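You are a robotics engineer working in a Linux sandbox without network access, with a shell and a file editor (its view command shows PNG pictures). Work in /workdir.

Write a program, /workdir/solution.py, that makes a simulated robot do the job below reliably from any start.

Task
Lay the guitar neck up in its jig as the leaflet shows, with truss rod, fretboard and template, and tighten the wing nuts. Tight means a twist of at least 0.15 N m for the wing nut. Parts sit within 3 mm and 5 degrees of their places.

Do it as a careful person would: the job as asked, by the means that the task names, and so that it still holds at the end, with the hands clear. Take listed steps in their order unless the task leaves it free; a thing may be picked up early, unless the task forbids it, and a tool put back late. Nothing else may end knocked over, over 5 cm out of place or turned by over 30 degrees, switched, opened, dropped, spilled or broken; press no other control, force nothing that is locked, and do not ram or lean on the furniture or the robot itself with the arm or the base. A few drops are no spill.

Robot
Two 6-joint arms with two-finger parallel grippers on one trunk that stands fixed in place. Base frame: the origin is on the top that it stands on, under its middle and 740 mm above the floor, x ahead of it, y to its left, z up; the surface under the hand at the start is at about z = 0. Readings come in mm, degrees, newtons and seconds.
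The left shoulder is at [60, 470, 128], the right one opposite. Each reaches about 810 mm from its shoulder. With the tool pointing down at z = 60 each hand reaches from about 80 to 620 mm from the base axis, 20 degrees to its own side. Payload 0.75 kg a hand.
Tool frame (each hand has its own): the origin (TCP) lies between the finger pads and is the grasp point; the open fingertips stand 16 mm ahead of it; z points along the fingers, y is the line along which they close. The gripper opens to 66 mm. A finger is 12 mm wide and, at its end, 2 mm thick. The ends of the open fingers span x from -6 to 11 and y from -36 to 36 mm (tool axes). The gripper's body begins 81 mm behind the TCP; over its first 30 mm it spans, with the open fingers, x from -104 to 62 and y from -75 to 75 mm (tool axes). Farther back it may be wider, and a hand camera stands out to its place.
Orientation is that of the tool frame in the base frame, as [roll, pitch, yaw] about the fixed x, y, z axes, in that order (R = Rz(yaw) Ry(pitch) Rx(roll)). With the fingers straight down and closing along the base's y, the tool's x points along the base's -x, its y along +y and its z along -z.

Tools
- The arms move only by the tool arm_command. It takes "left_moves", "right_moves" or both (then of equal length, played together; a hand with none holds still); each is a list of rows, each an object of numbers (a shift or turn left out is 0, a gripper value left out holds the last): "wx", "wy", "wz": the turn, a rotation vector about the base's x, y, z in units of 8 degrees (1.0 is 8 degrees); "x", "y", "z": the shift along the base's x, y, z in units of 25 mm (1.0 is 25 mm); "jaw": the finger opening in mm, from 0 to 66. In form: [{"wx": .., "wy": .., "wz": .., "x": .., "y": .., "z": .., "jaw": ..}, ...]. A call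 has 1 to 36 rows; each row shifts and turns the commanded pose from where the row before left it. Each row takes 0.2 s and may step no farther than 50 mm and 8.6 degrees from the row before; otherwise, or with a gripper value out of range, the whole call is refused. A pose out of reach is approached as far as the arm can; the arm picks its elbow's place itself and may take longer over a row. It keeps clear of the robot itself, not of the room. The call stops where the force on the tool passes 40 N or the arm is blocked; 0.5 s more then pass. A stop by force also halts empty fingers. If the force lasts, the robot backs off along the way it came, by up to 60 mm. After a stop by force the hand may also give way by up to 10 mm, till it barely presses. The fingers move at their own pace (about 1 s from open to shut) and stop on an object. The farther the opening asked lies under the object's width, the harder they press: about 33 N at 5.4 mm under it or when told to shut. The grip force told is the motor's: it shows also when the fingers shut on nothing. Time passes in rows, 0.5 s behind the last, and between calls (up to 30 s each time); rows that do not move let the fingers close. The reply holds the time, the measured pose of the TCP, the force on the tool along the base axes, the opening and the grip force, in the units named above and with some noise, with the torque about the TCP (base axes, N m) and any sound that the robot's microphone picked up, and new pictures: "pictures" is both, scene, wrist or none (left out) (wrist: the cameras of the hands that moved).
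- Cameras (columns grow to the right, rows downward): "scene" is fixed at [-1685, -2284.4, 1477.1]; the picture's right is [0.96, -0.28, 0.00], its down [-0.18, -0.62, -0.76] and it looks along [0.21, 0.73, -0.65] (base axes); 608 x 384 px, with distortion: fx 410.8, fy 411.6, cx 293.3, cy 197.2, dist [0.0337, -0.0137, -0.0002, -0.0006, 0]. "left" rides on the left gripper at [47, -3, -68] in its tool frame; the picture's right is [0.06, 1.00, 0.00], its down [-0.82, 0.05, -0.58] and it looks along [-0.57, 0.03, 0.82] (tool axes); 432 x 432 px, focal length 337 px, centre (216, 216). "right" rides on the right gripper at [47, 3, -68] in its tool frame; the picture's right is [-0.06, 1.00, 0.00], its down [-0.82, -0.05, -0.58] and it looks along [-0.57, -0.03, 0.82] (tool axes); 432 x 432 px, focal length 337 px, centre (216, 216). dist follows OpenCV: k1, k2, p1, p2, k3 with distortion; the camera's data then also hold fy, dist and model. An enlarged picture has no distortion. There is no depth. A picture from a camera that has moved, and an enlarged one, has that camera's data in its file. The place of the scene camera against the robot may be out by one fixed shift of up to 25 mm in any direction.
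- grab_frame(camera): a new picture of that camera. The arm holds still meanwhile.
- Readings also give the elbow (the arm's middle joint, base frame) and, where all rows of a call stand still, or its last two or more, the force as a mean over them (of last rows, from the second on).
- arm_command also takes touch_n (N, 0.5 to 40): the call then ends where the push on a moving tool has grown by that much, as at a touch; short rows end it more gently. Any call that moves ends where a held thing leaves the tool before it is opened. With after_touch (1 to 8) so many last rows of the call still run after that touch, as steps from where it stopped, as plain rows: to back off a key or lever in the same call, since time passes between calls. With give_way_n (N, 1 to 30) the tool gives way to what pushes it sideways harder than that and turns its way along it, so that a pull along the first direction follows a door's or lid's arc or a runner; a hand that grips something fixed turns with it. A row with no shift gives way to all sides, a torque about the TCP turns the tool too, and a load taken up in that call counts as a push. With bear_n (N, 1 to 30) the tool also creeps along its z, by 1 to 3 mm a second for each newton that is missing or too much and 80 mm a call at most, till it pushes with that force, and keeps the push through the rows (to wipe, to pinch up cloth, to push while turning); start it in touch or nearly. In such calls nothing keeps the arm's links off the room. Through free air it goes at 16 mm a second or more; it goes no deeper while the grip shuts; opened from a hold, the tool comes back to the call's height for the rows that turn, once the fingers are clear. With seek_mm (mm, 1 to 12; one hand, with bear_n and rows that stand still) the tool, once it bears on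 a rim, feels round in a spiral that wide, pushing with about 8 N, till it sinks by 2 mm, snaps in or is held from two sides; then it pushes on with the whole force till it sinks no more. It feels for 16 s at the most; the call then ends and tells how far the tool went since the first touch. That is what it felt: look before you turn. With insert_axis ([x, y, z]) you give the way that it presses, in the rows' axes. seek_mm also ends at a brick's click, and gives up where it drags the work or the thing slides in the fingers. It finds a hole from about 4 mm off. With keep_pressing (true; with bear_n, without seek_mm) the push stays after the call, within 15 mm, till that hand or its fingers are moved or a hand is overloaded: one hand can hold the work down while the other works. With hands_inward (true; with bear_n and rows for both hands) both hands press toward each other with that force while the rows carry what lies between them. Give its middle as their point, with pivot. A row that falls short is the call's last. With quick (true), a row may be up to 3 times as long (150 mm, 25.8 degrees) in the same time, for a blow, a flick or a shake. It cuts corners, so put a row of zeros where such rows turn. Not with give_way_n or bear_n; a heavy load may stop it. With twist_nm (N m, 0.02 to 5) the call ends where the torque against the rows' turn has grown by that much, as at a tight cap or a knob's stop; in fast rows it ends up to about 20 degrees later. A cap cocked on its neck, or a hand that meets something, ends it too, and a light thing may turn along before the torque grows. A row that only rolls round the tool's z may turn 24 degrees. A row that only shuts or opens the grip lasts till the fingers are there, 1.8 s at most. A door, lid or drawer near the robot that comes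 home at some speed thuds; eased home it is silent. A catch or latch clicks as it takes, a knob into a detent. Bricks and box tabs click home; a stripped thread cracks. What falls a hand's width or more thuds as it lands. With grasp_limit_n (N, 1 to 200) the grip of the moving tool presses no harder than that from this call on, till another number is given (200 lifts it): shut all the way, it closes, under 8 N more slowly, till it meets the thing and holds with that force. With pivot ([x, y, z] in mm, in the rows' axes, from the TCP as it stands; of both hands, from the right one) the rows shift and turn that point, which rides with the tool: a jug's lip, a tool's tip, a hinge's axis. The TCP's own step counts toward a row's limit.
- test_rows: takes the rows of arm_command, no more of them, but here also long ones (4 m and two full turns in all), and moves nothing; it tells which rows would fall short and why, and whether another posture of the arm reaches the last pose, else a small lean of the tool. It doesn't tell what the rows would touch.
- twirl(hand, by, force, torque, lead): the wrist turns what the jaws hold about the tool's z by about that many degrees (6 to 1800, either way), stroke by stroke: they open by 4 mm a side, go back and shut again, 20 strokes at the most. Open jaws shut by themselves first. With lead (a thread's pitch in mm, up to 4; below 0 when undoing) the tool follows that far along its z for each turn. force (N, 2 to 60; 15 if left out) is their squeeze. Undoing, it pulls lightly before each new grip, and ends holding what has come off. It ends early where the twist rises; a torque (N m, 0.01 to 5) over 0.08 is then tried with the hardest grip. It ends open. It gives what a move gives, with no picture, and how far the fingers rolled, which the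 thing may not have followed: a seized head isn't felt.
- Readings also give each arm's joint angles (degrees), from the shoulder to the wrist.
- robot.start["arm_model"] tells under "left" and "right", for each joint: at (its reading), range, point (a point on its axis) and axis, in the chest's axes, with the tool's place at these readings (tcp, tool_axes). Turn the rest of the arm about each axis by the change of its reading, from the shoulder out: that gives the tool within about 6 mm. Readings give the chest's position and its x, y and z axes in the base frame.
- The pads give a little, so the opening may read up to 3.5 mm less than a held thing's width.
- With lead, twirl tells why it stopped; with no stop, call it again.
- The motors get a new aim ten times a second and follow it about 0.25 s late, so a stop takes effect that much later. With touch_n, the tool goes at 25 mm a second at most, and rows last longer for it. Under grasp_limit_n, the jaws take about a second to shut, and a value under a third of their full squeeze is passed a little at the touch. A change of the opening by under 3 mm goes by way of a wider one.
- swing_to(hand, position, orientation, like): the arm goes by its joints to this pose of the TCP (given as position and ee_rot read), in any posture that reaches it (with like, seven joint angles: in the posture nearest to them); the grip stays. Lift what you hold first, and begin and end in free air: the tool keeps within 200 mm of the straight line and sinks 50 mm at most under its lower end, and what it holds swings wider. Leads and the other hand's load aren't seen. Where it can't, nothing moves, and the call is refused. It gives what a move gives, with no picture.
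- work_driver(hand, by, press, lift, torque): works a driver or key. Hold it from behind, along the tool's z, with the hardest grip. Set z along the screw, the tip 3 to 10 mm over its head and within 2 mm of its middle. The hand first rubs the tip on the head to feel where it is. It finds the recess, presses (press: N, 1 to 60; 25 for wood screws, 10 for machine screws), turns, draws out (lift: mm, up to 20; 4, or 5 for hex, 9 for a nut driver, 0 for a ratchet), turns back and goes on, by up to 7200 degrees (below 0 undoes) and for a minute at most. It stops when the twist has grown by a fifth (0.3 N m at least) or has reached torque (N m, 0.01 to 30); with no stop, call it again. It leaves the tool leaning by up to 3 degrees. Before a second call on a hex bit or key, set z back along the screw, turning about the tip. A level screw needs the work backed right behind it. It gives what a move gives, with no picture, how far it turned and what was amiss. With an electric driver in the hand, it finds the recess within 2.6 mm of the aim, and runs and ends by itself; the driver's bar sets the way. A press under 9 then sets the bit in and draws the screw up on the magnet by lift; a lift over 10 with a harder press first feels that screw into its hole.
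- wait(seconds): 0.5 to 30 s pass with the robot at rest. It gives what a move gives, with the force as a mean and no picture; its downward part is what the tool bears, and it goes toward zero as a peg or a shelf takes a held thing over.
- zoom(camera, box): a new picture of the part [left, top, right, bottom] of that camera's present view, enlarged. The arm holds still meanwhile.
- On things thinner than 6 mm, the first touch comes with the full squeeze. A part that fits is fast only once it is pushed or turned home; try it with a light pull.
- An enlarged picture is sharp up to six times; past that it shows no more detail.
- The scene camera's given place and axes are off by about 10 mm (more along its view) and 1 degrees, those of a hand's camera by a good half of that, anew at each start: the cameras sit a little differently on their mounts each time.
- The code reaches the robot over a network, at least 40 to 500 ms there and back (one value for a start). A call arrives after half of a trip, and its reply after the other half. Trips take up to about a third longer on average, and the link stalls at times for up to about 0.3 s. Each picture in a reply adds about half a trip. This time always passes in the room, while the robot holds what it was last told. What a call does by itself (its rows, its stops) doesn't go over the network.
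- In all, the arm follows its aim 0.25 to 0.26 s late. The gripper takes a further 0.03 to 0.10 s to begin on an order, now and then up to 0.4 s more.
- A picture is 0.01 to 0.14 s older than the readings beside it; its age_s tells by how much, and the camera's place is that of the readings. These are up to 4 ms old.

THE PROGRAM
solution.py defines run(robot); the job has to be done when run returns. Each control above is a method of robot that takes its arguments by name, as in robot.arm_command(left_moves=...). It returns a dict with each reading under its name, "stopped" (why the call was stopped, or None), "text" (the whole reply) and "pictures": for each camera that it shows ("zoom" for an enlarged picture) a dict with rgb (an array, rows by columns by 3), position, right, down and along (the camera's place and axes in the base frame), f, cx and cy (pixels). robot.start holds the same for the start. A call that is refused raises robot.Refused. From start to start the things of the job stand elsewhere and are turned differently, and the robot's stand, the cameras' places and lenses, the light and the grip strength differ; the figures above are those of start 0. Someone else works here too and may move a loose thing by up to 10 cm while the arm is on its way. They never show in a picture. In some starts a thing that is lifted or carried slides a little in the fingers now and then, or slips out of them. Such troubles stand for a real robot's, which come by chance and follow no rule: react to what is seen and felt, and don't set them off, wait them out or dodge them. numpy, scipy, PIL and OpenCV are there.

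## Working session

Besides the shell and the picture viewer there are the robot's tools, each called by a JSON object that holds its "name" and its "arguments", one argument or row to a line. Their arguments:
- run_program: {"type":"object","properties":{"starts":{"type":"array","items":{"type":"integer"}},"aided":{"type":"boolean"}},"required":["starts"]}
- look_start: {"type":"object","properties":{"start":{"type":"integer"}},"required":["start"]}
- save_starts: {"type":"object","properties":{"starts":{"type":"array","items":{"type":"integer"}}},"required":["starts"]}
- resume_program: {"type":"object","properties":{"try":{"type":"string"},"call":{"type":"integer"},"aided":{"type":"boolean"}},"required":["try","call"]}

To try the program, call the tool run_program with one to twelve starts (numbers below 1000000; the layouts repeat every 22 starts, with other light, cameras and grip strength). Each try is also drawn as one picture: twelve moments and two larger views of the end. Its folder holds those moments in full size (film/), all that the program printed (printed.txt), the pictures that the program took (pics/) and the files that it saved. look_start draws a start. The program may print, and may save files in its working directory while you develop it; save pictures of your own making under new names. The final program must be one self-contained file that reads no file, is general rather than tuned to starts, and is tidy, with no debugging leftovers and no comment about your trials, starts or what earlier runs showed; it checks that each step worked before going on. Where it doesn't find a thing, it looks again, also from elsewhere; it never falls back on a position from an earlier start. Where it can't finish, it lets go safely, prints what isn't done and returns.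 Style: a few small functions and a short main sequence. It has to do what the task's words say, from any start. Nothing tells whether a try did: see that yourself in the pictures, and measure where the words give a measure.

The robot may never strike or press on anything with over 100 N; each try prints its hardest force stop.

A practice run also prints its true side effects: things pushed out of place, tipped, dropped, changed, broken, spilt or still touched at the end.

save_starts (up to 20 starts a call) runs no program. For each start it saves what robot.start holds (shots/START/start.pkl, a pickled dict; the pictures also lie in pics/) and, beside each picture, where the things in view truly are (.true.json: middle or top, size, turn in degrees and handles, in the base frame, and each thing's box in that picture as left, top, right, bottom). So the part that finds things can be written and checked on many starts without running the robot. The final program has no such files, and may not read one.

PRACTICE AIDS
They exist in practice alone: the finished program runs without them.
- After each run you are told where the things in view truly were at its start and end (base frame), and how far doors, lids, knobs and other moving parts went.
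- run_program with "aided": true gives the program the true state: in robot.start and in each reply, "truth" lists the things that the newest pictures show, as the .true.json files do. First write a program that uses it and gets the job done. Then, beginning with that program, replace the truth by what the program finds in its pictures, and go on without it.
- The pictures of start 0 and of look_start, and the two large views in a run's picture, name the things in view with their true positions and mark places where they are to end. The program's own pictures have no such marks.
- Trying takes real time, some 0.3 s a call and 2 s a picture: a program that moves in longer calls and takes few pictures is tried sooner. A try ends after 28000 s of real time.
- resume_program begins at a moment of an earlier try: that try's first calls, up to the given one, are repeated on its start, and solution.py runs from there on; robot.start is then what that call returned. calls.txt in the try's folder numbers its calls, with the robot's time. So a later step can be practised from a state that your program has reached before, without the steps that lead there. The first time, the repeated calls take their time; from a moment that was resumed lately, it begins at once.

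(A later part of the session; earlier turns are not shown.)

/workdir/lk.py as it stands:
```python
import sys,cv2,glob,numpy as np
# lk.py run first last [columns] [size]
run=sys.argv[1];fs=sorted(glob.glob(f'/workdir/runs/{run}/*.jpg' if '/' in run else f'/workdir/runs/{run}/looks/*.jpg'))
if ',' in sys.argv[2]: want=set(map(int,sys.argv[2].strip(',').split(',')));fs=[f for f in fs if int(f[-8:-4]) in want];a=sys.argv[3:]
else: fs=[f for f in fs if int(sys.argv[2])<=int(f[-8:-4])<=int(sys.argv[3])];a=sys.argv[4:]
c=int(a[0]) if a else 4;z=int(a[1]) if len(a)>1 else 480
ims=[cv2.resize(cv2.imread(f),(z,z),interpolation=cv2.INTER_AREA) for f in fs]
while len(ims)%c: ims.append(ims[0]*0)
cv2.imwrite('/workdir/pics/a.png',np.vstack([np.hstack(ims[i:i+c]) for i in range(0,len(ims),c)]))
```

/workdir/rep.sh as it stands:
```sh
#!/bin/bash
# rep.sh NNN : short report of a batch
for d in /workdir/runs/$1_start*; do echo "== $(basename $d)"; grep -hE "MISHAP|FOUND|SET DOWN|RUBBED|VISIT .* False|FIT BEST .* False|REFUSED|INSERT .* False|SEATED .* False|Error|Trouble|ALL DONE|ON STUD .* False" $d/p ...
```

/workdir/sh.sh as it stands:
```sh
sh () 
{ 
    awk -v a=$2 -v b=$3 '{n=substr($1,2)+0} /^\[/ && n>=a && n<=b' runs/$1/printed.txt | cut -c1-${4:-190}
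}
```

{"name": "run_program", "arguments": {
  "starts": [24,25,26,27,28,34,35,42],
  "aided": true
}}

```text
start 24: the program ran to its end; ended at 1170 s after 685 calls; force stops 0; side effects: none; picture: runs/029_start24/film.png
truly, at the start (base frame, mm): routed neck blank middle [227.0, -75.0, 13.0], turned -87.0 degrees; truss rod middle [459.0, 142.0, 17.0], turned -90.0 degrees; locating pin middle [344.0, -434.0, 22.0], turned 91.0 degrees; locating pin middle [388.0, -433.0, 22.0], turned 91.0 degrees; drilled fretboard middle [522.0, 142.0, 15.0], turned -90.0 degrees; peghead template middle [495.0, -343.0, 15.0], turned -87.0 degrees; clamp bar middle [514.0, -152.0, 8.0], turned -87.0 degrees; clamp bar middle [553.0, -213.0, 8.0], turned 102.0 degrees; fretboard rest middle [497.0, 142.0, 6.0], turned -90.0 degrees; leaflet middle [698.0, 73.0, 133.0], turned -89.0 degrees; pin block middle [366.0, -433.0, 9.0], turned -89.0 degrees
truly, at the end (base frame, mm): routed neck blank middle [368.0, -37.0, 31.0], turned -90.0 degrees; drilled fretboard middle [368.0, 55.0, 43.0], turned -90.0 degrees; peghead template middle [369.0, -267.0, 37.0], turned -90.0 degrees; clamp bar middle [369.0, 169.0, 54.0], turned 90.0 degrees; clamp bar middle [369.0, -30.0, 54.0], turned 91.0 degrees; wing nut middle [322.0, -30.0, 71.0], turned -41.0 degrees; wing nut middle [414.0, 170.0, 71.0], turned -156.0 degrees; wing nut middle [322.0, 170.0, 71.0], turned 154.0 degrees; pin block middle [368.0, -432.0, 9.0], turned -89.0 degrees; upper cross brace middle [368.0, 505.0, 8.0], turned 0.0 degrees; lower cross brace middle [368.0, 555.0, 8.0], turned 0.0 degrees; template rest middle [496.0, -342.0, 6.0], turned -87.0 degrees; fretboard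 rest middle [497.0, 142.0, 6.0], turned -90.0 degrees
,60.6 yaw -178.31 tilt 0.05)
[681 1160s] ON STUD nut 0 False z -1.0 TRUE bar 1 [369.0, 169.0, 54.0] yaw 90.0 tilt 0 z [46.0, 62.0] est (365.1,166.4,45.6 yaw 89.65 tilt 0.06)
Traceback (most recent call last):
  File "solution.py", line 2087, in run
    for name, step in STEPS.items(): step(world, arms)
                                     ~~~~^^^^^^^^^^^^^
  File "solution.py", line 1925, in fit_nuts
    tighten(world, arms, started[nut], nut)
    ~~~~~~~^^^^^^^^^^^^^^^^^^^^^^^^^^^^^^^^
  File "solution.py", line 1987, in new
    r = old(*a, **k); after(r, *a, **k); return r
  File "solution.py", line 1890, in tighten
    raise Trouble(f'{nut} does not get tight')
<run_path>.Trouble: nut 0 does not get tight
[682 1163s] jaw 54 tool [409.02 167.14  82.37] give [-0.2   0.1  -0.1  -0.    0.01  0.7 ] F [1.2, -1.1, 0.2] M [0.07, 0.03, 0.0] w 53.9
[683 1165s] lift 45.0 tool [411.66 165.9  133.16] give [-2.17 -0.73 -9.99  0.86  1.24  0.29] F [-0.6, -0.1, -4.8] M [-0.07, -0.05, -0.03] w 53.9
..................................................................................................................................................................................................................................................................................................................................................................................................................................................................................................................................................................................................................................................................................................................................................................................................................................................................................................................................................................................................................................................................................................................................................................................................................................................................................................................................................................................................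..........................................................................................................................................................

start 25: the program ran to its end; ended at 1453 s after 766 calls; force stops 0; side effects: none; picture: runs/029_start25/film.png
truly, at the start (base frame, mm): routed neck blank middle [174.0, -31.0, 13.0], turned -95.0 degrees; truss rod middle [474.0, 229.0, 17.0], turned -93.0 degrees; drilled fretboard middle [537.0, 226.0, 15.0], turned -93.0 degrees; peghead template middle [554.0, -281.0, 15.0], turned -76.0 degrees; clamp bar middle [510.0, -55.0, 8.0], turned -93.0 degrees; clamp bar middle [514.0, -125.0, 8.0], turned 78.0 degrees; fretboard rest middle [512.0, 227.0, 6.0], turned -93.0 degrees; pin block middle [320.0, -359.0, 9.0], turned -87.0 degrees; template rest middle [555.0, -280.0, 6.0], turned -76.0 degrees; leaflet middle [692.0, 71.0, 133.0], turned -90.0 degrees
truly, at the end (base frame, mm): routed neck blank middle [369.0, 63.0, 31.0], turned -90.0 degrees; drilled fretboard middle [368.0, 156.0, 43.0], turned -90.0 degrees; peghead template middle [368.0, -167.0, 37.0], turned -90.0 degrees; clamp bar middle [367.0, 270.0, 54.0], turned -90.0 degrees; clamp bar middle [367.0, 70.0, 54.0], turned -89.0 degrees; wing nut middle [322.0, 70.0, 71.0], turned 173.0 degrees; wing nut middle [414.0, 270.0, 71.0], turned -132.0 degrees; wing nut middle [414.0, 70.0, 71.0], turned -129.0 degrees; pin block middle [324.0, -358.0, 9.0], turned -87.0 degrees; upper cross brace middle [368.0, 605.0, 8.0], turned 0.0 degrees; lower cross brace middle [368.0, 655.0, 8.0], turned 0.0 degrees; fretboard rest middle [512.0, 227.0, 6.0], turned -93.0 degrees; template rest middle [555.0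, -280.0, 6.0], turned -76.0 degrees; string pack middle [318.0, -710.0, 9.0], turned -93.0 degrees
0. 0.] F [2.6, -1.8, 3.2] M [0.12, 0.15, -0.01] w 12.6 roll -50.7
[761 1445s] jaw 54 tool [410.49 270.08  83.14] give [ 0.3  -0.2   0.   -0.1  -0.03  0.3 ] F [1.2, -1.0, -0.3] M [0.01, 0.05, 0.0] w 53.9
[762 1445s] look left jig:0.43 board:1.00 bar 1:0.93
[762 1445s] sweep 0.45 [1 1] (0.0,0.0,0.0 yaw 24.00 tilt 0.00)
[762 1445s]    nut True jig (-205.1,46.0,61.5 yaw 137.12 tilt 0.02)
[762 1445s]     TRUE nut 0 [414.0, 270.0, 71.0] yaw -132.0 tilt 0 z [62.0, 80.0] est (410.7,270.7,61.5 yaw 47.22 tilt 0.05)
[762 1445s] ON STUD nut 0 True z -0.1 TRUE bar 1 [367.0, 270.0, 54.0] yaw -90.0 tilt 0 z [46.0, 62.0] est (363.9,270.5,45.5 yaw -89.53 tilt 0.10)
[763 1447s] jaw 54 tool [410.27 269.9   83.32] give [ 0.2  -0.2   0.   -0.1  -0.03  0.3 ] F [1.0, -0.8, 0.1] M [0.02, 0.06, 0.03] w 53.9
[764 1449s] lift 45.0 tool [413.87 268.96 133.7 ] give [-1.77 -0.87 -9.1   0.53  1.19  0.03] F [0.7, -0.2, -3.9] M [-0.04, 0.0, -0.07] w 53.9
[765 1451s] CHECKPOINT TIGHT nut 0 cpu 64
[765 1451s] ALL DONE
.....................................................................................................................................................................................................................................................................................................................................................................................................................................................................................................................................................................................................................................................................................................................................................................................................................................................................................................................................................................................................................................................................................................................................................................................................................................................................................................................................................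.......................................................................................................................................................................................................

start 26: the program ran to its end; ended at 1271 s after 659 calls; force stops 0; side effects: none; picture: runs/029_start26/film.png
truly, at the start (base frame, mm): routed neck blank middle [189.0, -27.0, 13.0], turned -90.0 degrees; truss rod middle [418.0, 136.0, 17.0], turned -89.0 degrees; drilled fretboard middle [481.0, 137.0, 15.0], turned -89.0 degrees; peghead template middle [459.0, -271.0, 15.0], turned -84.0 degrees; clamp bar middle [460.0, -140.0, 8.0], turned -92.0 degrees; clamp bar middle [573.0, -353.0, 8.0], turned -11.0 degrees; upper cross brace middle [318.0, 505.0, 8.0], turned 0.0 degrees; straight brace middle [468.0, 520.0, 8.0], turned -90.0 degrees; lower cross brace middle [318.0, 555.0, 8.0], turned 0.0 degrees; template rest middle [460.0, -270.0, 6.0], turned -84.0 degrees; pin block middle [275.0, -469.0, 9.0], turned -92.0 degrees; leaflet middle [642.0, 770.0, 133.0], turned -90.0 degrees; fretboard rest middle [456.0, 136.0, 6.0], turned -89.0 degrees
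truly, at the end (base frame, mm): routed neck blank middle [318.0, -37.0, 31.0], turned -90.0 degrees; drilled fretboard middle [318.0, 55.0, 43.0], turned -90.0 degrees; peghead template middle [317.0, -267.0, 37.0], turned -90.0 degrees; clamp bar middle [317.0, 169.0, 54.0], turned 90.0 degrees; clamp bar middle [318.0, -29.0, 54.0], turned 90.0 degrees; wing nut middle [272.0, -30.0, 71.0], turned 119.0 degrees; wing nut middle [364.0, -30.0, 71.0], turned 0.0 degrees; pin block middle [278.0, -469.0, 9.0], turned -91.0 degrees; upper cross brace middle [318.0, 505.0, 8.0], turned 0.0 degrees; lower cross brace middle [318.0, 555.0, 8.0], turned 0.0 degrees; straight brace middle [468.0, 520.0, 8.0], turned -90.0 degrees; template rest middle [460.0, -270.0, 6.0], turned -84.0 degrees; fretboard rest middle [456.0, 136.0, 6.0], turned -89.0 degrees
 0.] F [0.6, 1.6, 2.2] M [-0.02, -0.01, 0.13] w 13.2 roll -88.0
[654 1262s] jaw 54 tool [362.27 -26.38  81.  ] give [-0.4   0.2  -0.1   0.03  0.22  0.2 ] F [-1.1, -1.7, 0.0] M [0.02, -0.05, -0.03] w 54.4
[655 1262s] look right jig:0.23 board:0.96 bar 1:0.06
[655 1262s] sweep 0.47 [ 1 -1] (0.0,0.0,0.0 yaw 32.00 tilt 0.00)
[655 1262s]    nut True jig (-4.9,45.9,61.4 yaw 87.79 tilt 0.02)
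[655 1262s]     TRUE nut 3 [364.0, -30.0, 71.0] yaw 0.0 tilt 0 z [62.0, 80.0] est (363.8,-28.3,61.4 yaw -2.11 tilt 0.02)
[655 1262s] ON STUD nut 3 True z -0.2 TRUE bar 1 [318.0, -29.0, 54.0] yaw 90.0 tilt 0 z [46.0, 62.0] est (317.0,-27.7,45.7 yaw -90.19 tilt 0.10)
[656 1264s] jaw 54 tool [362.26 -26.62  80.31] give [-0.3   0.3   0.    0.03  0.22  0.1 ] F [-0.6, -1.5, -1.1] M [0.0, -0.07, -0.04] w 54.4
[657 1266s] lift 45.0 tool [364.42 -25.65 131.15] give [-2.07  0.37 -7.58 -0.84  0.52  0.36] F [-2.5, -3.7, -2.1] M [0.0, -0.08, -0.1] w 54.4
[658 1268s] CHECKPOINT TIGHT nut 3 cpu 51
[658 1268s] ALL DONE
............................................................................................................................................................................................................................................................................................................................................................................................................................................................................................................................................................................................................................................................................................................................................................................................................................................................................................................................................................................................................................................................................................................................................................................................................................................................................................................................................................................................................................................................................................................................................................

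start 27: the program ran to its end; ended at 1194 s after 722 calls; force stops 0; side effects: none; picture: runs/029_start27/film.png
truly, at the start (base frame, mm): routed neck blank middle [192.0, -41.0, 13.0], turned -77.0 degrees; truss rod middle [467.0, 241.0, 17.0], turned -88.0 degrees; locating pin middle [368.0, -353.0, 22.0], turned 96.0 degrees; locating pin middle [412.0, -348.0, 22.0], turned 96.0 degrees; drilled fretboard middle [530.0, 243.0, 15.0], turned -88.0 degrees; peghead template middle [550.0, -288.0, 15.0], turned -105.0 degrees; clamp bar middle [504.0, -66.0, 8.0], turned -89.0 degrees; clamp bar middle [511.0, -127.0, 8.0], turned -99.0 degrees; pin block middle [390.0, -351.0, 9.0], turned -84.0 degrees; fretboard rest middle [505.0, 242.0, 6.0], turned -88.0 degrees; template rest middle [551.0, -288.0, 6.0], turned -105.0 degrees; leaflet middle [696.0, 56.0, 133.0], turned -88.0 degrees
truly, at the end (base frame, mm): routed neck blank middle [368.0, 62.0, 31.0], turned -90.0 degrees; locating pin middle [384.0, 365.0, 43.0], turned -50.0 degrees; drilled fretboard middle [369.0, 156.0, 43.0], turned -90.0 degrees; peghead template middle [367.0, -168.0, 37.0], turned -90.0 degrees; clamp bar middle [368.0, 271.0, 54.0], turned -90.0 degrees; clamp bar middle [367.0, 70.0, 54.0], turned -91.0 degrees; wing nut middle [322.0, 70.0, 71.0], turned 126.0 degrees; wing nut middle [322.0, 270.0, 71.0], turned -131.0 degrees; wing nut middle [414.0, 270.0, 71.0], turned 31.0 degrees; pin block middle [391.0, -351.0, 9.0], turned -84.0 degrees; upper cross brace middle [368.0, 605.0, 8.0], turned 0.0 degrees; lower cross brace middle [368.0, 655.0, 8.0], turned 0.0 degrees; fretboard rest middle [505.0, 242.0, 6.0], turned -88.0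 degrees; template rest middle [551.0, -288.0, 6.0], turned -105.0 degrees; string pack middle [318.0, -710.0, 9.0], turned -93.0 degrees
.2] M [-0.05, 0.05, -0.05] w 12.3 roll -64.4
[717 1188s] jaw 54 tool [320.62 265.16  83.1 ] give [-0.6  -0.7   0.1  -0.17  0.15  0.09] F [-0.6, -0.4, -1.6] M [-0.03, -0.07, 0.05] w 53.4
[718 1188s] look left jig:0.32 neck:0.87 board:0.97 bar 0:0.81
[718 1188s] sweep 0.48 [ 0 -1] (0.0,0.0,0.0 yaw 24.00 tilt 0.00)
[718 1188s]    nut True jig (-204.9,-46.0,60.8 yaw -40.98 tilt 0.02)
[718 1188s]     TRUE nut 1 [322.0, 270.0, 71.0] yaw -131.0 tilt 0 z [62.0, 80.0] est (322.0,266.3,61.0 yaw -130.81 tilt 0.03)
[718 1188s] ON STUD nut 1 True z -0.8 TRUE bar 0 [368.0, 271.0, 54.0] yaw -90.0 tilt 0 z [46.0, 62.0] est (368.1,267.4,45.5 yaw -89.86 tilt 0.11)
[719 1189s] jaw 53 tool [320.42 264.86  83.23] give [-0.5  -0.7   0.1  -0.17  0.15  0.09] F [-1.5, 0.4, -0.9] M [-0.01, -0.1, 0.0] w 53.4
[720 1191s] lift 45.0 tool [324.38 263.25 134.62] give [-1.57 -0.21 -6.57  0.53  1.01 -0.37] F [-0.1, -0.1, -4.0] M [0.02, -0.05, 0.05] w 53.4
[721 1192s] CHECKPOINT TIGHT nut 1 cpu 52
[721 1192s] ALL DONE
...............................................................................................................................................................................................................................................................................................................................................................................................................................................................................................................................................................................................................................................................................................................................................................................................................................................................................................................................................................................................................................................................................................................................................................................................................................................................................................................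.............................................................................................................................................................................................................................................

start 28: the program ran to its end; ended at 1088 s after 648 calls; force stops 0; side effects: none; picture: runs/029_start28/film.png
truly, at the start (base frame, mm): routed neck blank middle [182.0, -6.0, 13.0], turned -97.0 degrees; truss rod middle [455.0, 321.0, 17.0], turned -89.0 degrees; locating pin middle [333.0, -261.0, 22.0], turned 115.0 degrees; locating pin middle [373.0, -242.0, 22.0], turned 115.0 degrees; drilled fretboard middle [518.0, 322.0, 15.0], turned -89.0 degrees; peghead template middle [498.0, -146.0, 15.0], turned -114.0 degrees; clamp bar middle [505.0, 34.0, 8.0], turned -94.0 degrees; clamp bar middle [520.0, -16.0, 8.0], turned -84.0 degrees; fretboard rest middle [493.0, 322.0, 6.0], turned -89.0 degrees; pin block middle [353.0, -252.0, 9.0], turned -65.0 degrees; template rest middle [499.0, -145.0, 6.0], turned -114.0 degrees; leaflet middle [699.0, 166.0, 133.0], turned -90.0 degrees
truly, at the end (base frame, mm): routed neck blank middle [368.0, 163.0, 31.0], turned -90.0 degrees; drilled fretboard middle [368.0, 256.0, 43.0], turned -90.0 degrees; peghead template middle [368.0, -67.0, 37.0], turned -90.0 degrees; clamp bar middle [367.0, 369.0, 54.0], turned -90.0 degrees; clamp bar middle [367.0, 169.0, 54.0], turned -90.0 degrees; wing nut middle [322.0, 170.0, 71.0], turned 9.0 degrees; wing nut middle [322.0, 370.0, 71.0], turned -101.0 degrees; pin block middle [354.0, -249.0, 9.0], turned -63.0 degrees; string pack middle [318.0, -610.0, 9.0], turned -93.0 degrees; fretboard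 rest middle [493.0, 322.0, 6.0], turned -89.0 degrees; upper cross brace middle [368.0, 705.0, 8.0], turned 0.0 degrees; template rest middle [499.0, -145.0, 6.0], turned -114.0 degrees; leaflet middle [507.0, -720.0, 133.0], turned -90.0 degrees; lower cross brace middle [368.0, 755.0, 8.0], turned 0.0 degrees
-0.3, 3.1] M [0.02, 0.08, 0.19] w 13.0 roll -73.2
[643 1082s] jaw 54 tool [326.28 365.75  81.95] give [-0.1  -0.3   0.   -0.08  0.06 -0.  ] F [-0.9, -0.3, 0.1] M [0.01, -0.1, 0.05] w 54.0
[644 1082s] look left jig:0.48 neck:0.71 board:0.90 bar 0:1.00
[644 1082s] sweep 0.38 [0 1] (0.0,0.0,0.0 yaw 24.00 tilt 0.00)
[644 1082s]    nut True jig (-205.1,-46.1,61.4 yaw 167.04 tilt 0.04)
[644 1082s]     TRUE nut 0 [322.0, 370.0, 71.0] yaw -101.0 tilt 0 z [62.0, 80.0] est (326.9,367.0,61.5 yaw 76.21 tilt 0.06)
[644 1082s] ON STUD nut 0 True z -0.2 TRUE bar 0 [367.0, 369.0, 54.0] yaw -90.0 tilt 0 z [46.0, 62.0] est (372.1,365.5,45.6 yaw 89.28 tilt 0.09)
[645 1084s] jaw 54 tool [326.22 365.64  81.65] give [-0.1  -0.3  -0.   -0.02  0.14 -0.  ] F [-0.9, -0.4, -0.2] M [0.04, -0.08, 0.04] w 54.0
[646 1086s] lift 45.0 tool [331.16 364.68 132.84] give [-0.73 -0.9  -5.78  0.56  1.06 -0.18] F [0.4, -1.0, -4.1] M [-0.06, -0.07, -0.02] w 54.0
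[647 1087s] CHECKPOINT TIGHT nut 0 cpu 49
[647 1087s] ALL DONE
............................................................................................................................................................................................................................................................................................................................................................................................................................................................................................................................................................................................................................................................................................................................................................................................................................................................................................................................................................................................................................................................................................................................................................................................................................................................................................................................................................................................................................................................................................................................................................

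start 34: the program ran to its end; ended at 1505 s after 938 calls; force stops 0; side effects: none; picture: runs/029_start34/film.png
truly, at the start (base frame, mm): routed neck blank middle [155.0, 73.0, 13.0], turned 81.0 degrees; truss rod middle [467.0, 124.0, 17.0], turned -85.0 degrees; locating pin middle [378.0, -461.0, 22.0], turned 84.0 degrees; locating pin middle [422.0, -466.0, 22.0], turned 84.0 degrees; drilled fretboard middle [530.0, 129.0, 15.0], turned -85.0 degrees; peghead template middle [502.0, -356.0, 15.0], turned -90.0 degrees; clamp bar middle [489.0, -189.0, 8.0], turned 18.0 degrees; clamp bar middle [658.0, -300.0, 8.0], turned 155.0 degrees; pin block middle [400.0, -463.0, 9.0], turned -96.0 degrees; fretboard rest middle [505.0, 127.0, 6.0], turned -85.0 degrees; template rest middle [503.0, -355.0, 6.0], turned -90.0 degrees; leaflet middle [698.0, 9.0, 133.0], turned -89.0 degrees
truly, at the end (base frame, mm): routed neck blank middle [368.0, -37.0, 31.0], turned -90.0 degrees; drilled fretboard middle [368.0, 55.0, 43.0], turned -90.0 degrees; peghead template middle [368.0, -267.0, 37.0], turned -90.0 degrees; clamp bar middle [367.0, 169.0, 54.0], turned -90.0 degrees; clamp bar middle [369.0, -31.0, 54.0], turned 90.0 degrees; wing nut middle [322.0, -30.0, 71.0], turned -62.0 degrees; wing nut middle [414.0, -30.0, 71.0], turned 151.0 degrees; pin block middle [399.0, -463.0, 9.0], turned -96.0 degrees; upper cross brace middle [368.0, 505.0, 8.0], turned 0.0 degrees; lower cross brace middle [368.0, 555.0, 8.0], turned 0.0 degrees; template rest middle [503.0, -355.0, 6.0], turned -90.0 degrees; straight brace middle [518.0, 520.0, 8.0], turned -90.0 degrees; fretboard rest middle [505.0, 127.0, 6.0], turned -85.0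 degrees
2, 1.1, 2.8] M [-0.06, -0.02, -0.07] w 13.2 roll -63.7
[933 1498s] jaw 54 tool [412.94 -30.38  78.98] give [ 1.3   0.01 -0.39  0.14 -0.27  0.31] F [3.0, 5.1, 1.3] M [0.04, -0.06, -0.03] w 54.4
[934 1498s] look right jig:0.50 neck:0.10 board:0.96 bar 1:0.07
[934 1498s] sweep 0.49 [-1 -2] (0.0,0.0,0.0 yaw 32.00 tilt 0.00)
[934 1498s]    nut True jig (-5.5,46.1,60.8 yaw 60.70 tilt 0.12)
[934 1498s]     TRUE nut 3 [414.0, -30.0, 71.0] yaw 151.0 tilt 0 z [62.0, 80.0] est (412.1,-32.5,60.9 yaw -29.89 tilt 0.17)
[934 1498s] ON STUD nut 3 True z -0.8 TRUE bar 1 [369.0, -31.0, 54.0] yaw 90.0 tilt 0 z [46.0, 62.0] est (365.0,-32.2,45.8 yaw 89.09 tilt 0.05)
[935 1499s] jaw 54 tool [412.54 -31.38  78.44] give [ 1.3  -0.09 -0.49  0.14 -0.27  0.31] F [3.9, 3.7, 0.8] M [0.01, -0.06, -0.05] w 54.4
[936 1501s] lift 45.0 tool [416.17 -28.74 134.54] give [-0.66  2.73  4.17 -0.02 -0.16  0.95] F [-7.2, -9.0, -1.9] M [0.11, 0.02, -0.04] w 54.4
[937 1502s] CHECKPOINT TIGHT nut 3 cpu 73
[937 1502s] ALL DONE
................................................................................................................................................................................................................................................................................................................................................................................................................................................................................................................................................................................................................................................................................................................................................................................................................................................................................................................................................................................................................................................................................................................................................................................................................................................................................................................................................................................................................................................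............................................................................................................

start 35: the program ran to its end; ended at 1211 s after 743 calls; force stops 0; side effects: none; picture: runs/029_start35/film.png
truly, at the start (base frame, mm): routed neck blank middle [178.0, 5.0, 13.0], turned -79.0 degrees; truss rod middle [474.0, 344.0, 17.0], turned -91.0 degrees; locating pin middle [339.0, -221.0, 22.0], turned 90.0 degrees; locating pin middle [383.0, -221.0, 22.0], turned 90.0 degrees; drilled fretboard middle [537.0, 343.0, 15.0], turned -91.0 degrees; peghead template middle [517.0, -189.0, 15.0], turned -101.0 degrees; clamp bar middle [509.0, 73.0, 8.0], turned -84.0 degrees; clamp bar middle [509.0, -49.0, 8.0], turned -94.0 degrees; wing nut middle [343.0, 630.0, 9.0], turned 104.0 degrees; wing nut middle [94.0, 605.0, 9.0], turned -146.0 degrees; pin block middle [361.0, -221.0, 9.0], turned -90.0 degrees; template rest middle [518.0, -188.0, 6.0], turned -101.0 degrees; fretboard rest middle [512.0, 343.0, 6.0], turned -91.0 degrees; leaflet middle [694.0, 188.0, 133.0], turned -92.0 degrees
truly, at the end (base frame, mm): routed neck blank middle [368.0, 163.0, 31.0], turned -90.0 degrees; locating pin middle [384.0, 465.0, 43.0], turned 104.0 degrees; drilled fretboard middle [369.0, 256.0, 43.0], turned -90.0 degrees; peghead template middle [368.0, -67.0, 37.0], turned -90.0 degrees; clamp bar middle [368.0, 369.0, 54.0], turned -90.0 degrees; clamp bar middle [368.0, 170.0, 54.0], turned -89.0 degrees; wing nut middle [322.0, 370.0, 71.0], turned 75.0 degrees; wing nut middle [322.0, 170.0, 71.0], turned 52.0 degrees; wing nut middle [414.0, 370.0, 71.0], turned -103.0 degrees; pin block middle [361.0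, -218.0, 9.0], turned -88.0 degrees; string pack middle [318.0, -610.0, 9.0], turned -93.0 degrees; fretboard rest middle [512.0, 343.0, 6.0], turned -91.0 degrees; upper cross brace middle [368.0, 705.0, 8.0], turned 0.0 degrees; template rest middle [518.0, -188.0, 6.0], turned -101.0 degrees; lower cross brace middle [368.0, 755.0, 8.0], turned 0.0 degrees; leaflet middle [507.0, -720.0, 133.0], turned -90.0 degrees
5, 1.2, -0.1] M [0.05, -0.06, 0.09] w 12.7 roll -69.2
[738 1205s] jaw 54 tool [316.47 365.65  81.07] give [ 0.7  -0.1   0.   -0.   -0.14 -0.11] F [1.8, -0.9, 1.2] M [-0.05, 0.08, 0.01] w 53.9
[739 1205s] look left jig:0.39 neck:0.20 board:0.90 bar 1:1.00
[739 1205s] sweep 0.42 [ 0 -1] (0.0,0.0,0.0 yaw 24.00 tilt 0.00)
[739 1205s]    nut True jig (-205.1,-46.2,61.1 yaw 165.04 tilt 0.05)
[739 1205s]     TRUE nut 1 [322.0, 370.0, 71.0] yaw 75.0 tilt 0 z [62.0, 80.0] est (317.0,366.7,61.4 yaw 75.15 tilt 0.05)
[739 1205s] ON STUD nut 1 True z -0.5 TRUE bar 1 [368.0, 369.0, 54.0] yaw -90.0 tilt 0 z [46.0, 62.0] est (363.3,366.2,45.7 yaw -89.71 tilt 0.15)
[740 1206s] jaw 54 tool [316.12 365.39  80.89] give [ 0.6  -0.1  -0.1  -0.   -0.14 -0.11] F [0.5, -0.5, 0.9] M [0.01, 0.1, 0.01] w 53.9
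[741 1208s] lift 45.0 tool [318.13 364.85 132.15] give [-3.75 -0.33 -5.69  0.29  0.97 -0.03] F [-2.0, -0.6, -3.6] M [0.01, -0.09, 0.11] w 53.9
[742 1209s] CHECKPOINT TIGHT nut 1 cpu 51
[742 1209s] ALL DONE
............................................................................................................................................................................................................................................................................................................................................................................................................................................................................................................................................................................................................................................................................................................................................................................................................................................................................................................................................................................................................................................................................................................................................................................................................................................................................................................................................................................................................................................................................................................................................................

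start 42: the program ran to its end; ended at 1561 s after 778 calls; force stops 0; side effects: none; picture: runs/029_start42/film.png
truly, at the start (base frame, mm): routed neck blank middle [182.0, -113.0, 13.0], turned -92.0 degrees; truss rod middle [418.0, 87.0, 17.0], turned -90.0 degrees; drilled fretboard middle [481.0, 87.0, 15.0], turned -90.0 degrees; peghead template middle [481.0, -426.0, 15.0], turned -74.0 degrees; clamp bar middle [476.0, -187.0, 8.0], turned -89.0 degrees; clamp bar middle [465.0, -262.0, 8.0], turned -82.0 degrees; template rest middle [481.0, -425.0, 6.0], turned -74.0 degrees; fretboard rest middle [456.0, 87.0, 6.0], turned -90.0 degrees; leaflet middle [646.0, -95.0, 133.0], turned -90.0 degrees
truly, at the end (base frame, mm): routed neck blank middle [318.0, -87.0, 31.0], turned -90.0 degrees; drilled fretboard middle [318.0, 7.0, 43.0], turned -90.0 degrees; peghead template middle [317.0, -318.0, 37.0], turned -90.0 degrees; clamp bar middle [317.0, 121.0, 54.0], turned 90.0 degrees; clamp bar middle [317.0, -79.0, 54.0], turned -90.0 degrees; wing nut middle [272.0, -80.0, 71.0], turned 135.0 degrees; wing nut middle [364.0, 120.0, 71.0], turned 61.0 degrees; pin block middle [329.0, -471.0, 9.0], turned -85.0 degrees; lower cross brace middle [318.0, 505.0, 8.0], turned 0.0 degrees; straight brace middle [468.0, 470.0, 8.0], turned -90.0 degrees; template rest middle [481.0, -425.0, 6.0], turned -74.0 degrees; fretboard rest middle [456.0, 87.0, 6.0], turned -90.0 degrees
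. 0. 0. 0. 0.] F [2.8, -2.1, 1.6] M [0.11, 0.01, 0.11] w 12.6 roll -86.4
[773 1553s] jaw 54 tool [370.02 123.    79.45] give [ 0.1 -0.1  0.  -0.   0.   0.1] F [2.1, -1.8, 0.5] M [0.05, 0.02, 0.01] w 53.9
[774 1553s] look left jig:0.31 board:0.93 bar 0:0.88
[774 1553s] sweep 0.37 [0 0] (0.0,0.0,0.0 yaw 24.00 tilt 0.00)
[774 1553s]    nut True jig (-204.9,45.9,61.3 yaw -30.89 tilt 0.04)
[774 1553s]     TRUE nut 1 [364.0, 120.0, 71.0] yaw 61.0 tilt 0 z [62.0, 80.0] est (370.6,123.6,61.2 yaw -120.78 tilt 0.05)
[774 1553s] ON STUD nut 1 True z -0.3 TRUE bar 0 [317.0, 121.0, 54.0] yaw 90.0 tilt 0 z [46.0, 62.0] est (324.0,124.2,45.3 yaw 90.05 tilt 0.09)
[775 1555s] jaw 54 tool [370.05 122.67  79.68] give [ 0.  -0.  -0.1 -0.   0.   0.1] F [1.8, -1.8, 0.0] M [0.07, 0.03, 0.02] w 53.9
[776 1558s] lift 45.0 tool [372.8  122.1  129.57] give [ -2.06   0.5  -10.72   0.99   0.69  -0.12] F [-0.3, 0.2, -4.0] M [-0.05, -0.11, 0.02] w 53.9
[777 1559s] CHECKPOINT TIGHT nut 1 cpu 61
[777 1559s] ALL DONE
.........................................................................................................................................................................................................................................................................................................................................................................................................................................................................................................................................................................................................................................................................................................................................................................................................................................................................................................................................................................................................................................................................................................................................................................................................................................................................................................................................................................................................................................................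...................................................................................................
```

```bash
cd /workdir; ./rep.sh 029; . ./sh.sh; sh 029_start24 660 683 170 | grep -vE "settle|TRUE nut" | head -50
```

```text
== 029_start24
[51 77s] INSERT neck False [-1.4  -0.09  4.79  0.    0.42 -0.1 ]
[127 192s] SET DOWN pin 0 (199.3,0.8,0.0 yaw -0.05 tilt 0.00)
[259 379s] MISHAP Mishap is not where it was in make_sure < take < fetch < pick_for < put_in
[268 389s] FOUND AGAIN bar 1 (523.5,-114.8,0.5 yaw -87.38 tilt 0.74) TRUE bar 1 [530.0, -111.0, 8.0] yaw -87.0 tilt 0 z [0.0, 16.0]
[287 423s] SET DOWN bar 1 (201.8,0.5,0.0 yaw -0.09 tilt 0.00)
[314 461s] INSERT bar 1 False [-0.   -0.52 26.16  0.33 -0.11 -0.05]
[513 838s] SET DOWN nut 1 (197.8,0.8,0.0 yaw 120.35 tilt 0.00)
[677 1160s] ON STUD nut 0 False z -0.8 TRUE bar 1 [369.0, 169.0, 54.0] yaw 90.0 tilt 0 z [46.0, 62.0]
[678 1160s] ON STUD nut 0 False z -0.9 TRUE bar 1 [369.0, 169.0, 54.0] yaw 90.0 tilt 0 z [46.0, 62.0]
[679 1160s] ON STUD nut 0 False z -0.9 TRUE bar 1 [369.0, 169.0, 54.0] yaw 90.0 tilt 0 z [46.0, 62.0]
[680 1160s] ON STUD nut 0 False z -1.0 TRUE bar 1 [369.0, 169.0, 54.0] yaw 90.0 tilt 0 z [46.0, 62.0]
[681 1160s] ON STUD nut 0 False z -1.0 TRUE bar 1 [369.0, 169.0, 54.0] yaw 90.0 tilt 0 z [46.0, 62.0]
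    raise Trouble(f'{nut} does not get tight')
<run_path>.Trouble: nut 0 does not get tight
== 029_start25
[133 228s] SET DOWN pin 0 (198.9,-0.6,0.0 yaw -0.29 tilt 0.00)
[307 515s] MISHAP Slipped slips from the fingers in arrive < <genexpr> < send < glide < shift < rise < travel < bring < lower_into < put_in
[308 516s] MISHAP Slipped slips from the fingers in arrive < <genexpr> < send < set_jaw < free_hand
[317 528s] FOUND AGAIN bar 0 (475.3,-112.6,19.8 yaw 173.51 tilt 89.04) TRUE bar 0 [477.0, -106.0, 22.0] yaw 180.0 tilt 90 z [0.0, 44.0]
[338 571s] SET DOWN bar 0 (199.9,0.9,0.0 yaw 89.80 tilt 0.00)
[520 950s] SET DOWN nut 3 (198.5,0.3,0.0 yaw 90.32 tilt 0.00)
[521 950s] MISHAP Mishap does not stay where it is put in pick_for
[530 963s] FOUND AGAIN nut 3 (199.3,-0.9,0.0 yaw -106.32 tilt 0.00) TRUE nut 3 [201.0, -2.0, 9.0] yaw 76.0 tilt 0 z [0.0, 18.0]
[625 1159s] SET DOWN nut 2 (198.2,2.3,0.0 yaw -30.10 tilt 0.00)
[765 1451s] ALL DONE
== 029_start26
[103 172s] SET DOWN pin 0 (168.6,0.0,0.0 yaw -0.14 tilt 0.00)
[243 396s] SET DOWN bar 0 (170.2,0.6,0.0 yaw -0.07 tilt 0.00)
[450 817s] SET DOWN nut 3 (169.1,1.0,0.0 yaw -0.28 tilt 0.00)
[658 1268s] ALL DONE
== 029_start27
[109 155s] SET DOWN pin 0 (199.5,1.2,0.0 yaw 0.11 tilt 0.00)
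[300 414s] INSERT bar 1 False [-1.61  0.18 27.23  0.68  0.31  0.26]
[467 731s] SET DOWN nut 2 (199.6,-0.1,0.0 yaw -179.32 tilt 0.00)
[562 889s] SET DOWN nut 3 (200.4,1.6,0.0 yaw -179.90 tilt 0.00)
[721 1192s] ALL DONE
== 029_start28
[111 162s] SET DOWN pin 0 (199.3,0.2,0.0 yaw 0.19 tilt 0.00)
[513 840s] SET DOWN nut 3 (199.7,1.7,0.0 yaw 30.23 tilt 0.00)
[647 1087s] ALL DONE
== 029_start34
[83 122s] INSERT rod False [-0.57  1.04 11.04 -0.16  0.1   0.15]
[100 158s] INSERT rod False [ 2.45 -6.82 13.06  0.42 -0.55 -0.18]
[115 174s] INSERT rod False [ 1.95 -2.31 12.51  0.18 -0.1   0.08]
[130 206s] INSERT rod False [-0.76 -2.58 10.95  0.44 -0.52 -0.77]
[131 208s] MISHAP Mishap does not go in in lower_into < put_in < fit_rod
[144 225s] SET DOWN rod (467.6,121.8,12.0 yaw -85.83 tilt 0.00)
[155 241s] FOUND AGAIN rod (467.9,121.0,13.2 yaw -85.53 tilt 0.30) TRUE rod [468.0, 124.0, 17.0] yaw -85.0 tilt 0 z [12.0, 21.0]
[215 320s] SET DOWN pin 0 (200.7,-0.6,0.0 yaw -0.24 tilt 0.00)
[252 369s] INSERT pin 0 False [-0.21  1.54  9.67  0.13 -0.22  0.1 ]
[336 475s] INSERT board False [ 2.2   0.01  8.48  0.55 -0.33 -0.07]
[382 532s] INSERT template False [-0.16  1.54  9.02  0.1  -0.05  0.02]
[419 590s] SET DOWN bar 0 (200.5,-0.8,0.0 yaw -150.17 tilt 0.00)
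[652 991s] SET DOWN nut 3 (199.3,0.2,0.0 yaw -150.02 tilt 0.00)
[747 1160s] INSERT nut 2 False [ 2.25  1.06  5.76  0.6  -0.6   0.02]
[937 1502s] ALL DONE
== 029_start35
[1 0s] REFUSED swing_to it found no way there; nothing moved
[97 133s] SEATED rod False [0.02 0.37 5.   0.13 1.35 0.09]
[106 150s] RUBBED
[131 186s] SET DOWN pin 0 (198.8,-1.3,0.0 yaw -0.03 tilt 0.00)
[259 353s] INSERT template False [-1.65 -0.05  9.92  0.12  0.25  0.02]
[363 497s] INSERT nut 3 False [ 1.14  1.61  4.46  0.56 -0.26  0.38]
[501 774s] SET DOWN nut 0 (198.3,-0.6,0.0 yaw 90.12 tilt 0.00)
[599 946s] SET DOWN nut 2 (199.1,1.9,0.0 yaw -149.55 tilt 0.00)
[742 1209s] ALL DONE
== 029_start42
[54 101s] INSERT neck False [-0.4   0.12  4.24 -0.01  0.1  -0.13]
[131 247s] SET DOWN pin 0 (168.6,-0.8,0.0 yaw -0.29 tilt 0.00)
[261 468s] INSERT template False [-0.77  0.43  9.29  0.33  0.36 -0.27]
[300 550s] SET DOWN bar 0 (169.4,-0.3,0.0 yaw -0.03 tilt 0.00)
[384 695s] MISHAP Mishap is hard to get at in take < fetch < pick_for
[395 710s] FOUND AGAIN nut 1 (196.3,274.6,-0.0 yaw -95.36 tilt 0.00) TRUE nut 1 [190.0, 271.0, 9.0] yaw -94.0 tilt 0 z [0.0, 18.0]
[538 1036s] SET DOWN nut 0 (169.2,1.1,0.0 yaw 0.00 tilt 0.00)
[632 1238s] SET DOWN nut 3 (168.7,0.7,0.0 yaw 30.02 tilt 0.00)
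[777 1559s] ALL DONE
[660 1132s] lift 20.0 tool [316.54 -32.31 102.12] give [-3.96  0.82 -5.24  0.47  0.42  0.5 ] F [-4.0, 7.9, -2.8] M [-0.06, -0.01, -0.1] w 54.2
[664 1141s] NOTE arm_command stopped in row 15 (left hand): the torque grew by the amount asked; the commanded pose is now the measured one stopped in row 15 (left hand):
[664 1141s] TURN nut 3 0.3 True z -0.2 tool [316.45 -31.44  80.38] give [0. 0. 0. 0. 0. 0.] F [3.8, -5.3, 3.0] M [0.12, 0.06, 0.04] w 12.6 roll 4.4
[665 1143s] jaw 54 tool [316.35 -31.55  80.38] give [-0.1 -0.1  0.  -0.   0.   0.1] F [0.5, -0.3, 0.4] M [0.06, 0.07, -0.01] w 53.6
[666 1143s] look left jig:0.36 neck:0.63 board:0.93 bar 0:0.07 pin 1:1.00
[666 1143s] sweep 0.43 [ 0 -1] (0.0,0.0,0.0 yaw 24.00 tilt 0.00)
[666 1143s]    nut True jig (-5.2,-46.0,61.0 yaw 47.78 tilt 0.06)
[666 1143s] ON STUD nut 3 True z -0.6 TRUE bar 0 [369.0, -30.0, 54.0] yaw 91.0 tilt 0 z [46.0, 62.0] est (362.0,-33.3,45.9 yaw -90.26 tilt 0.17)
[667 1145s] jaw 54 tool [316.29 -31.26  80.59] give [-0.1 -0.1  0.  -0.   0.   0.1] F [0.4, -1.2, 0.1] M [0.08, 0.08, 0.03] w 53.6
[668 1147s] lift 45.0 tool [317.29 -32.71 135.22] give [-2.89 -1.1   3.07 -0.3  -0.1  -0.12] F [-6.6, 13.2, -3.9] M [-0.11, -0.01, 0.01] w 53.6
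[669 1148s] CHECKPOINT TIGHT nut 3 cpu 56
[672 1151s] look left jig:0.16 board:0.68 bar 1:1.00
[672 1151s] sweep 0.52 [ 0 -2] (0.0,0.0,0.0 yaw 0.00 tilt 0.00)
[672 1151s]    nut True jig (-205.1,46.0,61.2 yaw 71.72 tilt 0.03)
[672 1151s] ON STUD nut 0 True z -0.4 TRUE bar 1 [369.0, 169.0, 54.0] yaw 90.0 tilt 0 z [46.0, 62.0] est (365.2,166.4,45.7 yaw 89.66 tilt 0.09)
[675 1158s] NOTE arm_command stopped in row 9 (left hand): the torque grew by the amount asked; the commanded pose is now the measured one stopped in row 9 (left hand): t
[675 1158s] TURN nut 0 0.2 True z -0.8 tool [408.53 167.13  82.8 ] give [0. 0. 0. 0. 0. 0.] F [-0.1, 0.1, -0.3] M [-0.03, -0.07, -0.26] w 12.5 roll 137.9
[676 1160s] jaw 54 tool [408.43 167.13  82.71] give [-0.1  -0.   -0.1  -0.    0.01  0.7 ] F [1.8, -0.5, 0.3] M [0.08, 0.03, -0.02] w 53.9
[677 1160s] look left jig:0.30 neck:1.00 board:0.92 bar 1:1.00
[677 1160s] sweep 0.26 [1 1] (0.0,0.0,0.0 yaw 20.00 tilt 0.00)
[677 1160s]    nut False jig (-205.1,46.0,60.8 yaw -87.93 tilt 0.03)
[677 1160s] ON STUD nut 0 False z -0.8 TRUE bar 1 [369.0, 169.0, 54.0] yaw 90.0 tilt 0 z [46.0, 62.0] est (365.2,166.4,45.6 yaw 89.66 tilt 0.08)
[678 1160s] look left jig:0.38 neck:1.00 board:1.00 bar 1:1.00
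[678 1160s] sweep 0.26 [0 2] (0.0,0.0,0.0 yaw 20.00 tilt 0.00)
[678 1160s]    nut False jig (-205.1,46.0,60.7 yaw -87.93 tilt 0.03)
[678 1160s] ON STUD nut 0 False z -0.9 TRUE bar 1 [369.0, 169.0, 54.0] yaw 90.0 tilt 0 z [46.0, 62.0] est (365.2,166.4,45.6 yaw 89.65 tilt 0.08)
[679 1160s] look left jig:0.38 neck:1.00 board:1.00 bar 1:1.00
[679 1160s] sweep 0.27 [-29  10] (0.0,0.0,0.0 yaw 64.00 tilt 0.00)
[679 1160s]    nut False jig (-205.1,46.0,60.7 yaw -87.93 tilt 0.03)
[679 1160s] ON STUD nut 0 False z -0.9 TRUE bar 1 [369.0, 169.0, 54.0] yaw 90.0 tilt 0 z [46.0, 62.0] est (365.1,166.4,45.6 yaw 89.65 tilt 0.08)
[680 1160s] look left jig:0.39 neck:1.00 board:1.00 bar 1:1.00
[680 1160s] sweep 0.26 [-2  0] (0.0,0.0,0.0 yaw 20.00 tilt 0.00)
[680 1160s]    nut False jig (-205.1,46.0,60.6 yaw -87.93 tilt 0.03)
[680 1160s] ON STUD nut 0 False z -1.0 TRUE bar 1 [369.0, 169.0, 54.0] yaw 90.0 tilt 0 z [46.0, 62.0] est (365.1,166.4,45.6 yaw 89.65 tilt 0.07)
[681 1160s] look left jig:0.39 neck:1.00 board:1.00 bar 1:1.00
[681 1160s] sweep 0.26 [-29  10] (0.0,0.0,0.0 yaw 64.00 tilt 0.00)
[681 1160s]    nut False jig (-205.1,46.0,60.6 yaw -87.93 tilt 0.03)
[681 1160s] ON STUD nut 0 False z -1.0 TRUE bar 1 [369.0, 169.0, 54.0] yaw 90.0 tilt 0 z [46.0, 62.0] est (365.1,166.4,45.6 yaw 89.65 tilt 0.06)
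[682 1163s] jaw 54 tool [409.02 167.14  82.37] give [-0.2   0.1  -0.1  -0.    0.01  0.7 ] F [1.2, -1.1, 0.2] M [0.07, 0.03, 0.0] w 53.9
[683 1165s] lift 45.0 tool [411.66 165.9  133.16] give [-2.17 -0.73 -9.99  0.86  1.24  0.29] F [-0.6, -0.1, -4.8] M [-0.07, -0.05, -0.03] w 53.9
```

```bash
cd /workdir; python3 lk.py 029_start24/nuts 600 683 6 260
```

```text
(no output)
```

```bash
cd /workdir; ls; wc -l src/*; cat build.sh; cat rep.sh; cat sh.sh
```

```text
__pycache__
build.sh
dev
e1.py
e2.py
e3.py
e4.py
e5.py
e6.py
ed.py
lk.py
mont.py
ov.py
pics
rep.sh
runs
sh.sh
shots
solution.py
src
src_bak_013
src_bak_014
src_bak_017
src_bak_018
src_bak_019
src_bak_020
src_bak_023
src_bak_024
src_bak_026
src_bak_027
start0
tab.py
  142 src/a_geometry.py
  267 src/b_shapes.py
  265 src/c_vision.py
  185 src/d_world.py
  280 src/e_arm.py
  184 src/f_find.py
  196 src/g_take.py
  269 src/h_place.py
   92 src/i_nuts.py
   59 src/j_main.py
 1939 total
#!/bin/bash
# usage: build.sh [extra dev files]
cd /workdir; python3 - "$@" <<'P'
import glob,sys
parts=[open(f).read().strip('\n') for f in sorted(glob.glob('src/[a-z]_*.py'))+sys.argv[1:]]
open('solution.py','w').write('\n\n\n'.join(parts)+'\n')
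P
python3 -m py_compile solution.py && wc -l solution.py
#!/bin/bash
# rep.sh NNN : short report of a batch
for d in /workdir/runs/$1_start*; do echo "== $(basename $d)"; grep -hE "MISHAP|FOUND|SET DOWN|RUBBED|VISIT .* False|FIT BEST .* False|REFUSED|INSERT .* False|SEATED .* False|Error|Trouble|ALL DONE|ON STUD .* False" $d/printed.txt | sed 's/ < fit_in.*//; s/ < start_nut.*//; s/ < persist.*//; s/ est (.*//; s/ wanted.*//' | cut -c1-150; done
sh () 
{ 
    awk -v a=$2 -v b=$3 '{n=substr($1,2)+0} /^\[/ && n>=a && n<=b' runs/$1/printed.txt | cut -c1-${4:-190}
}
```

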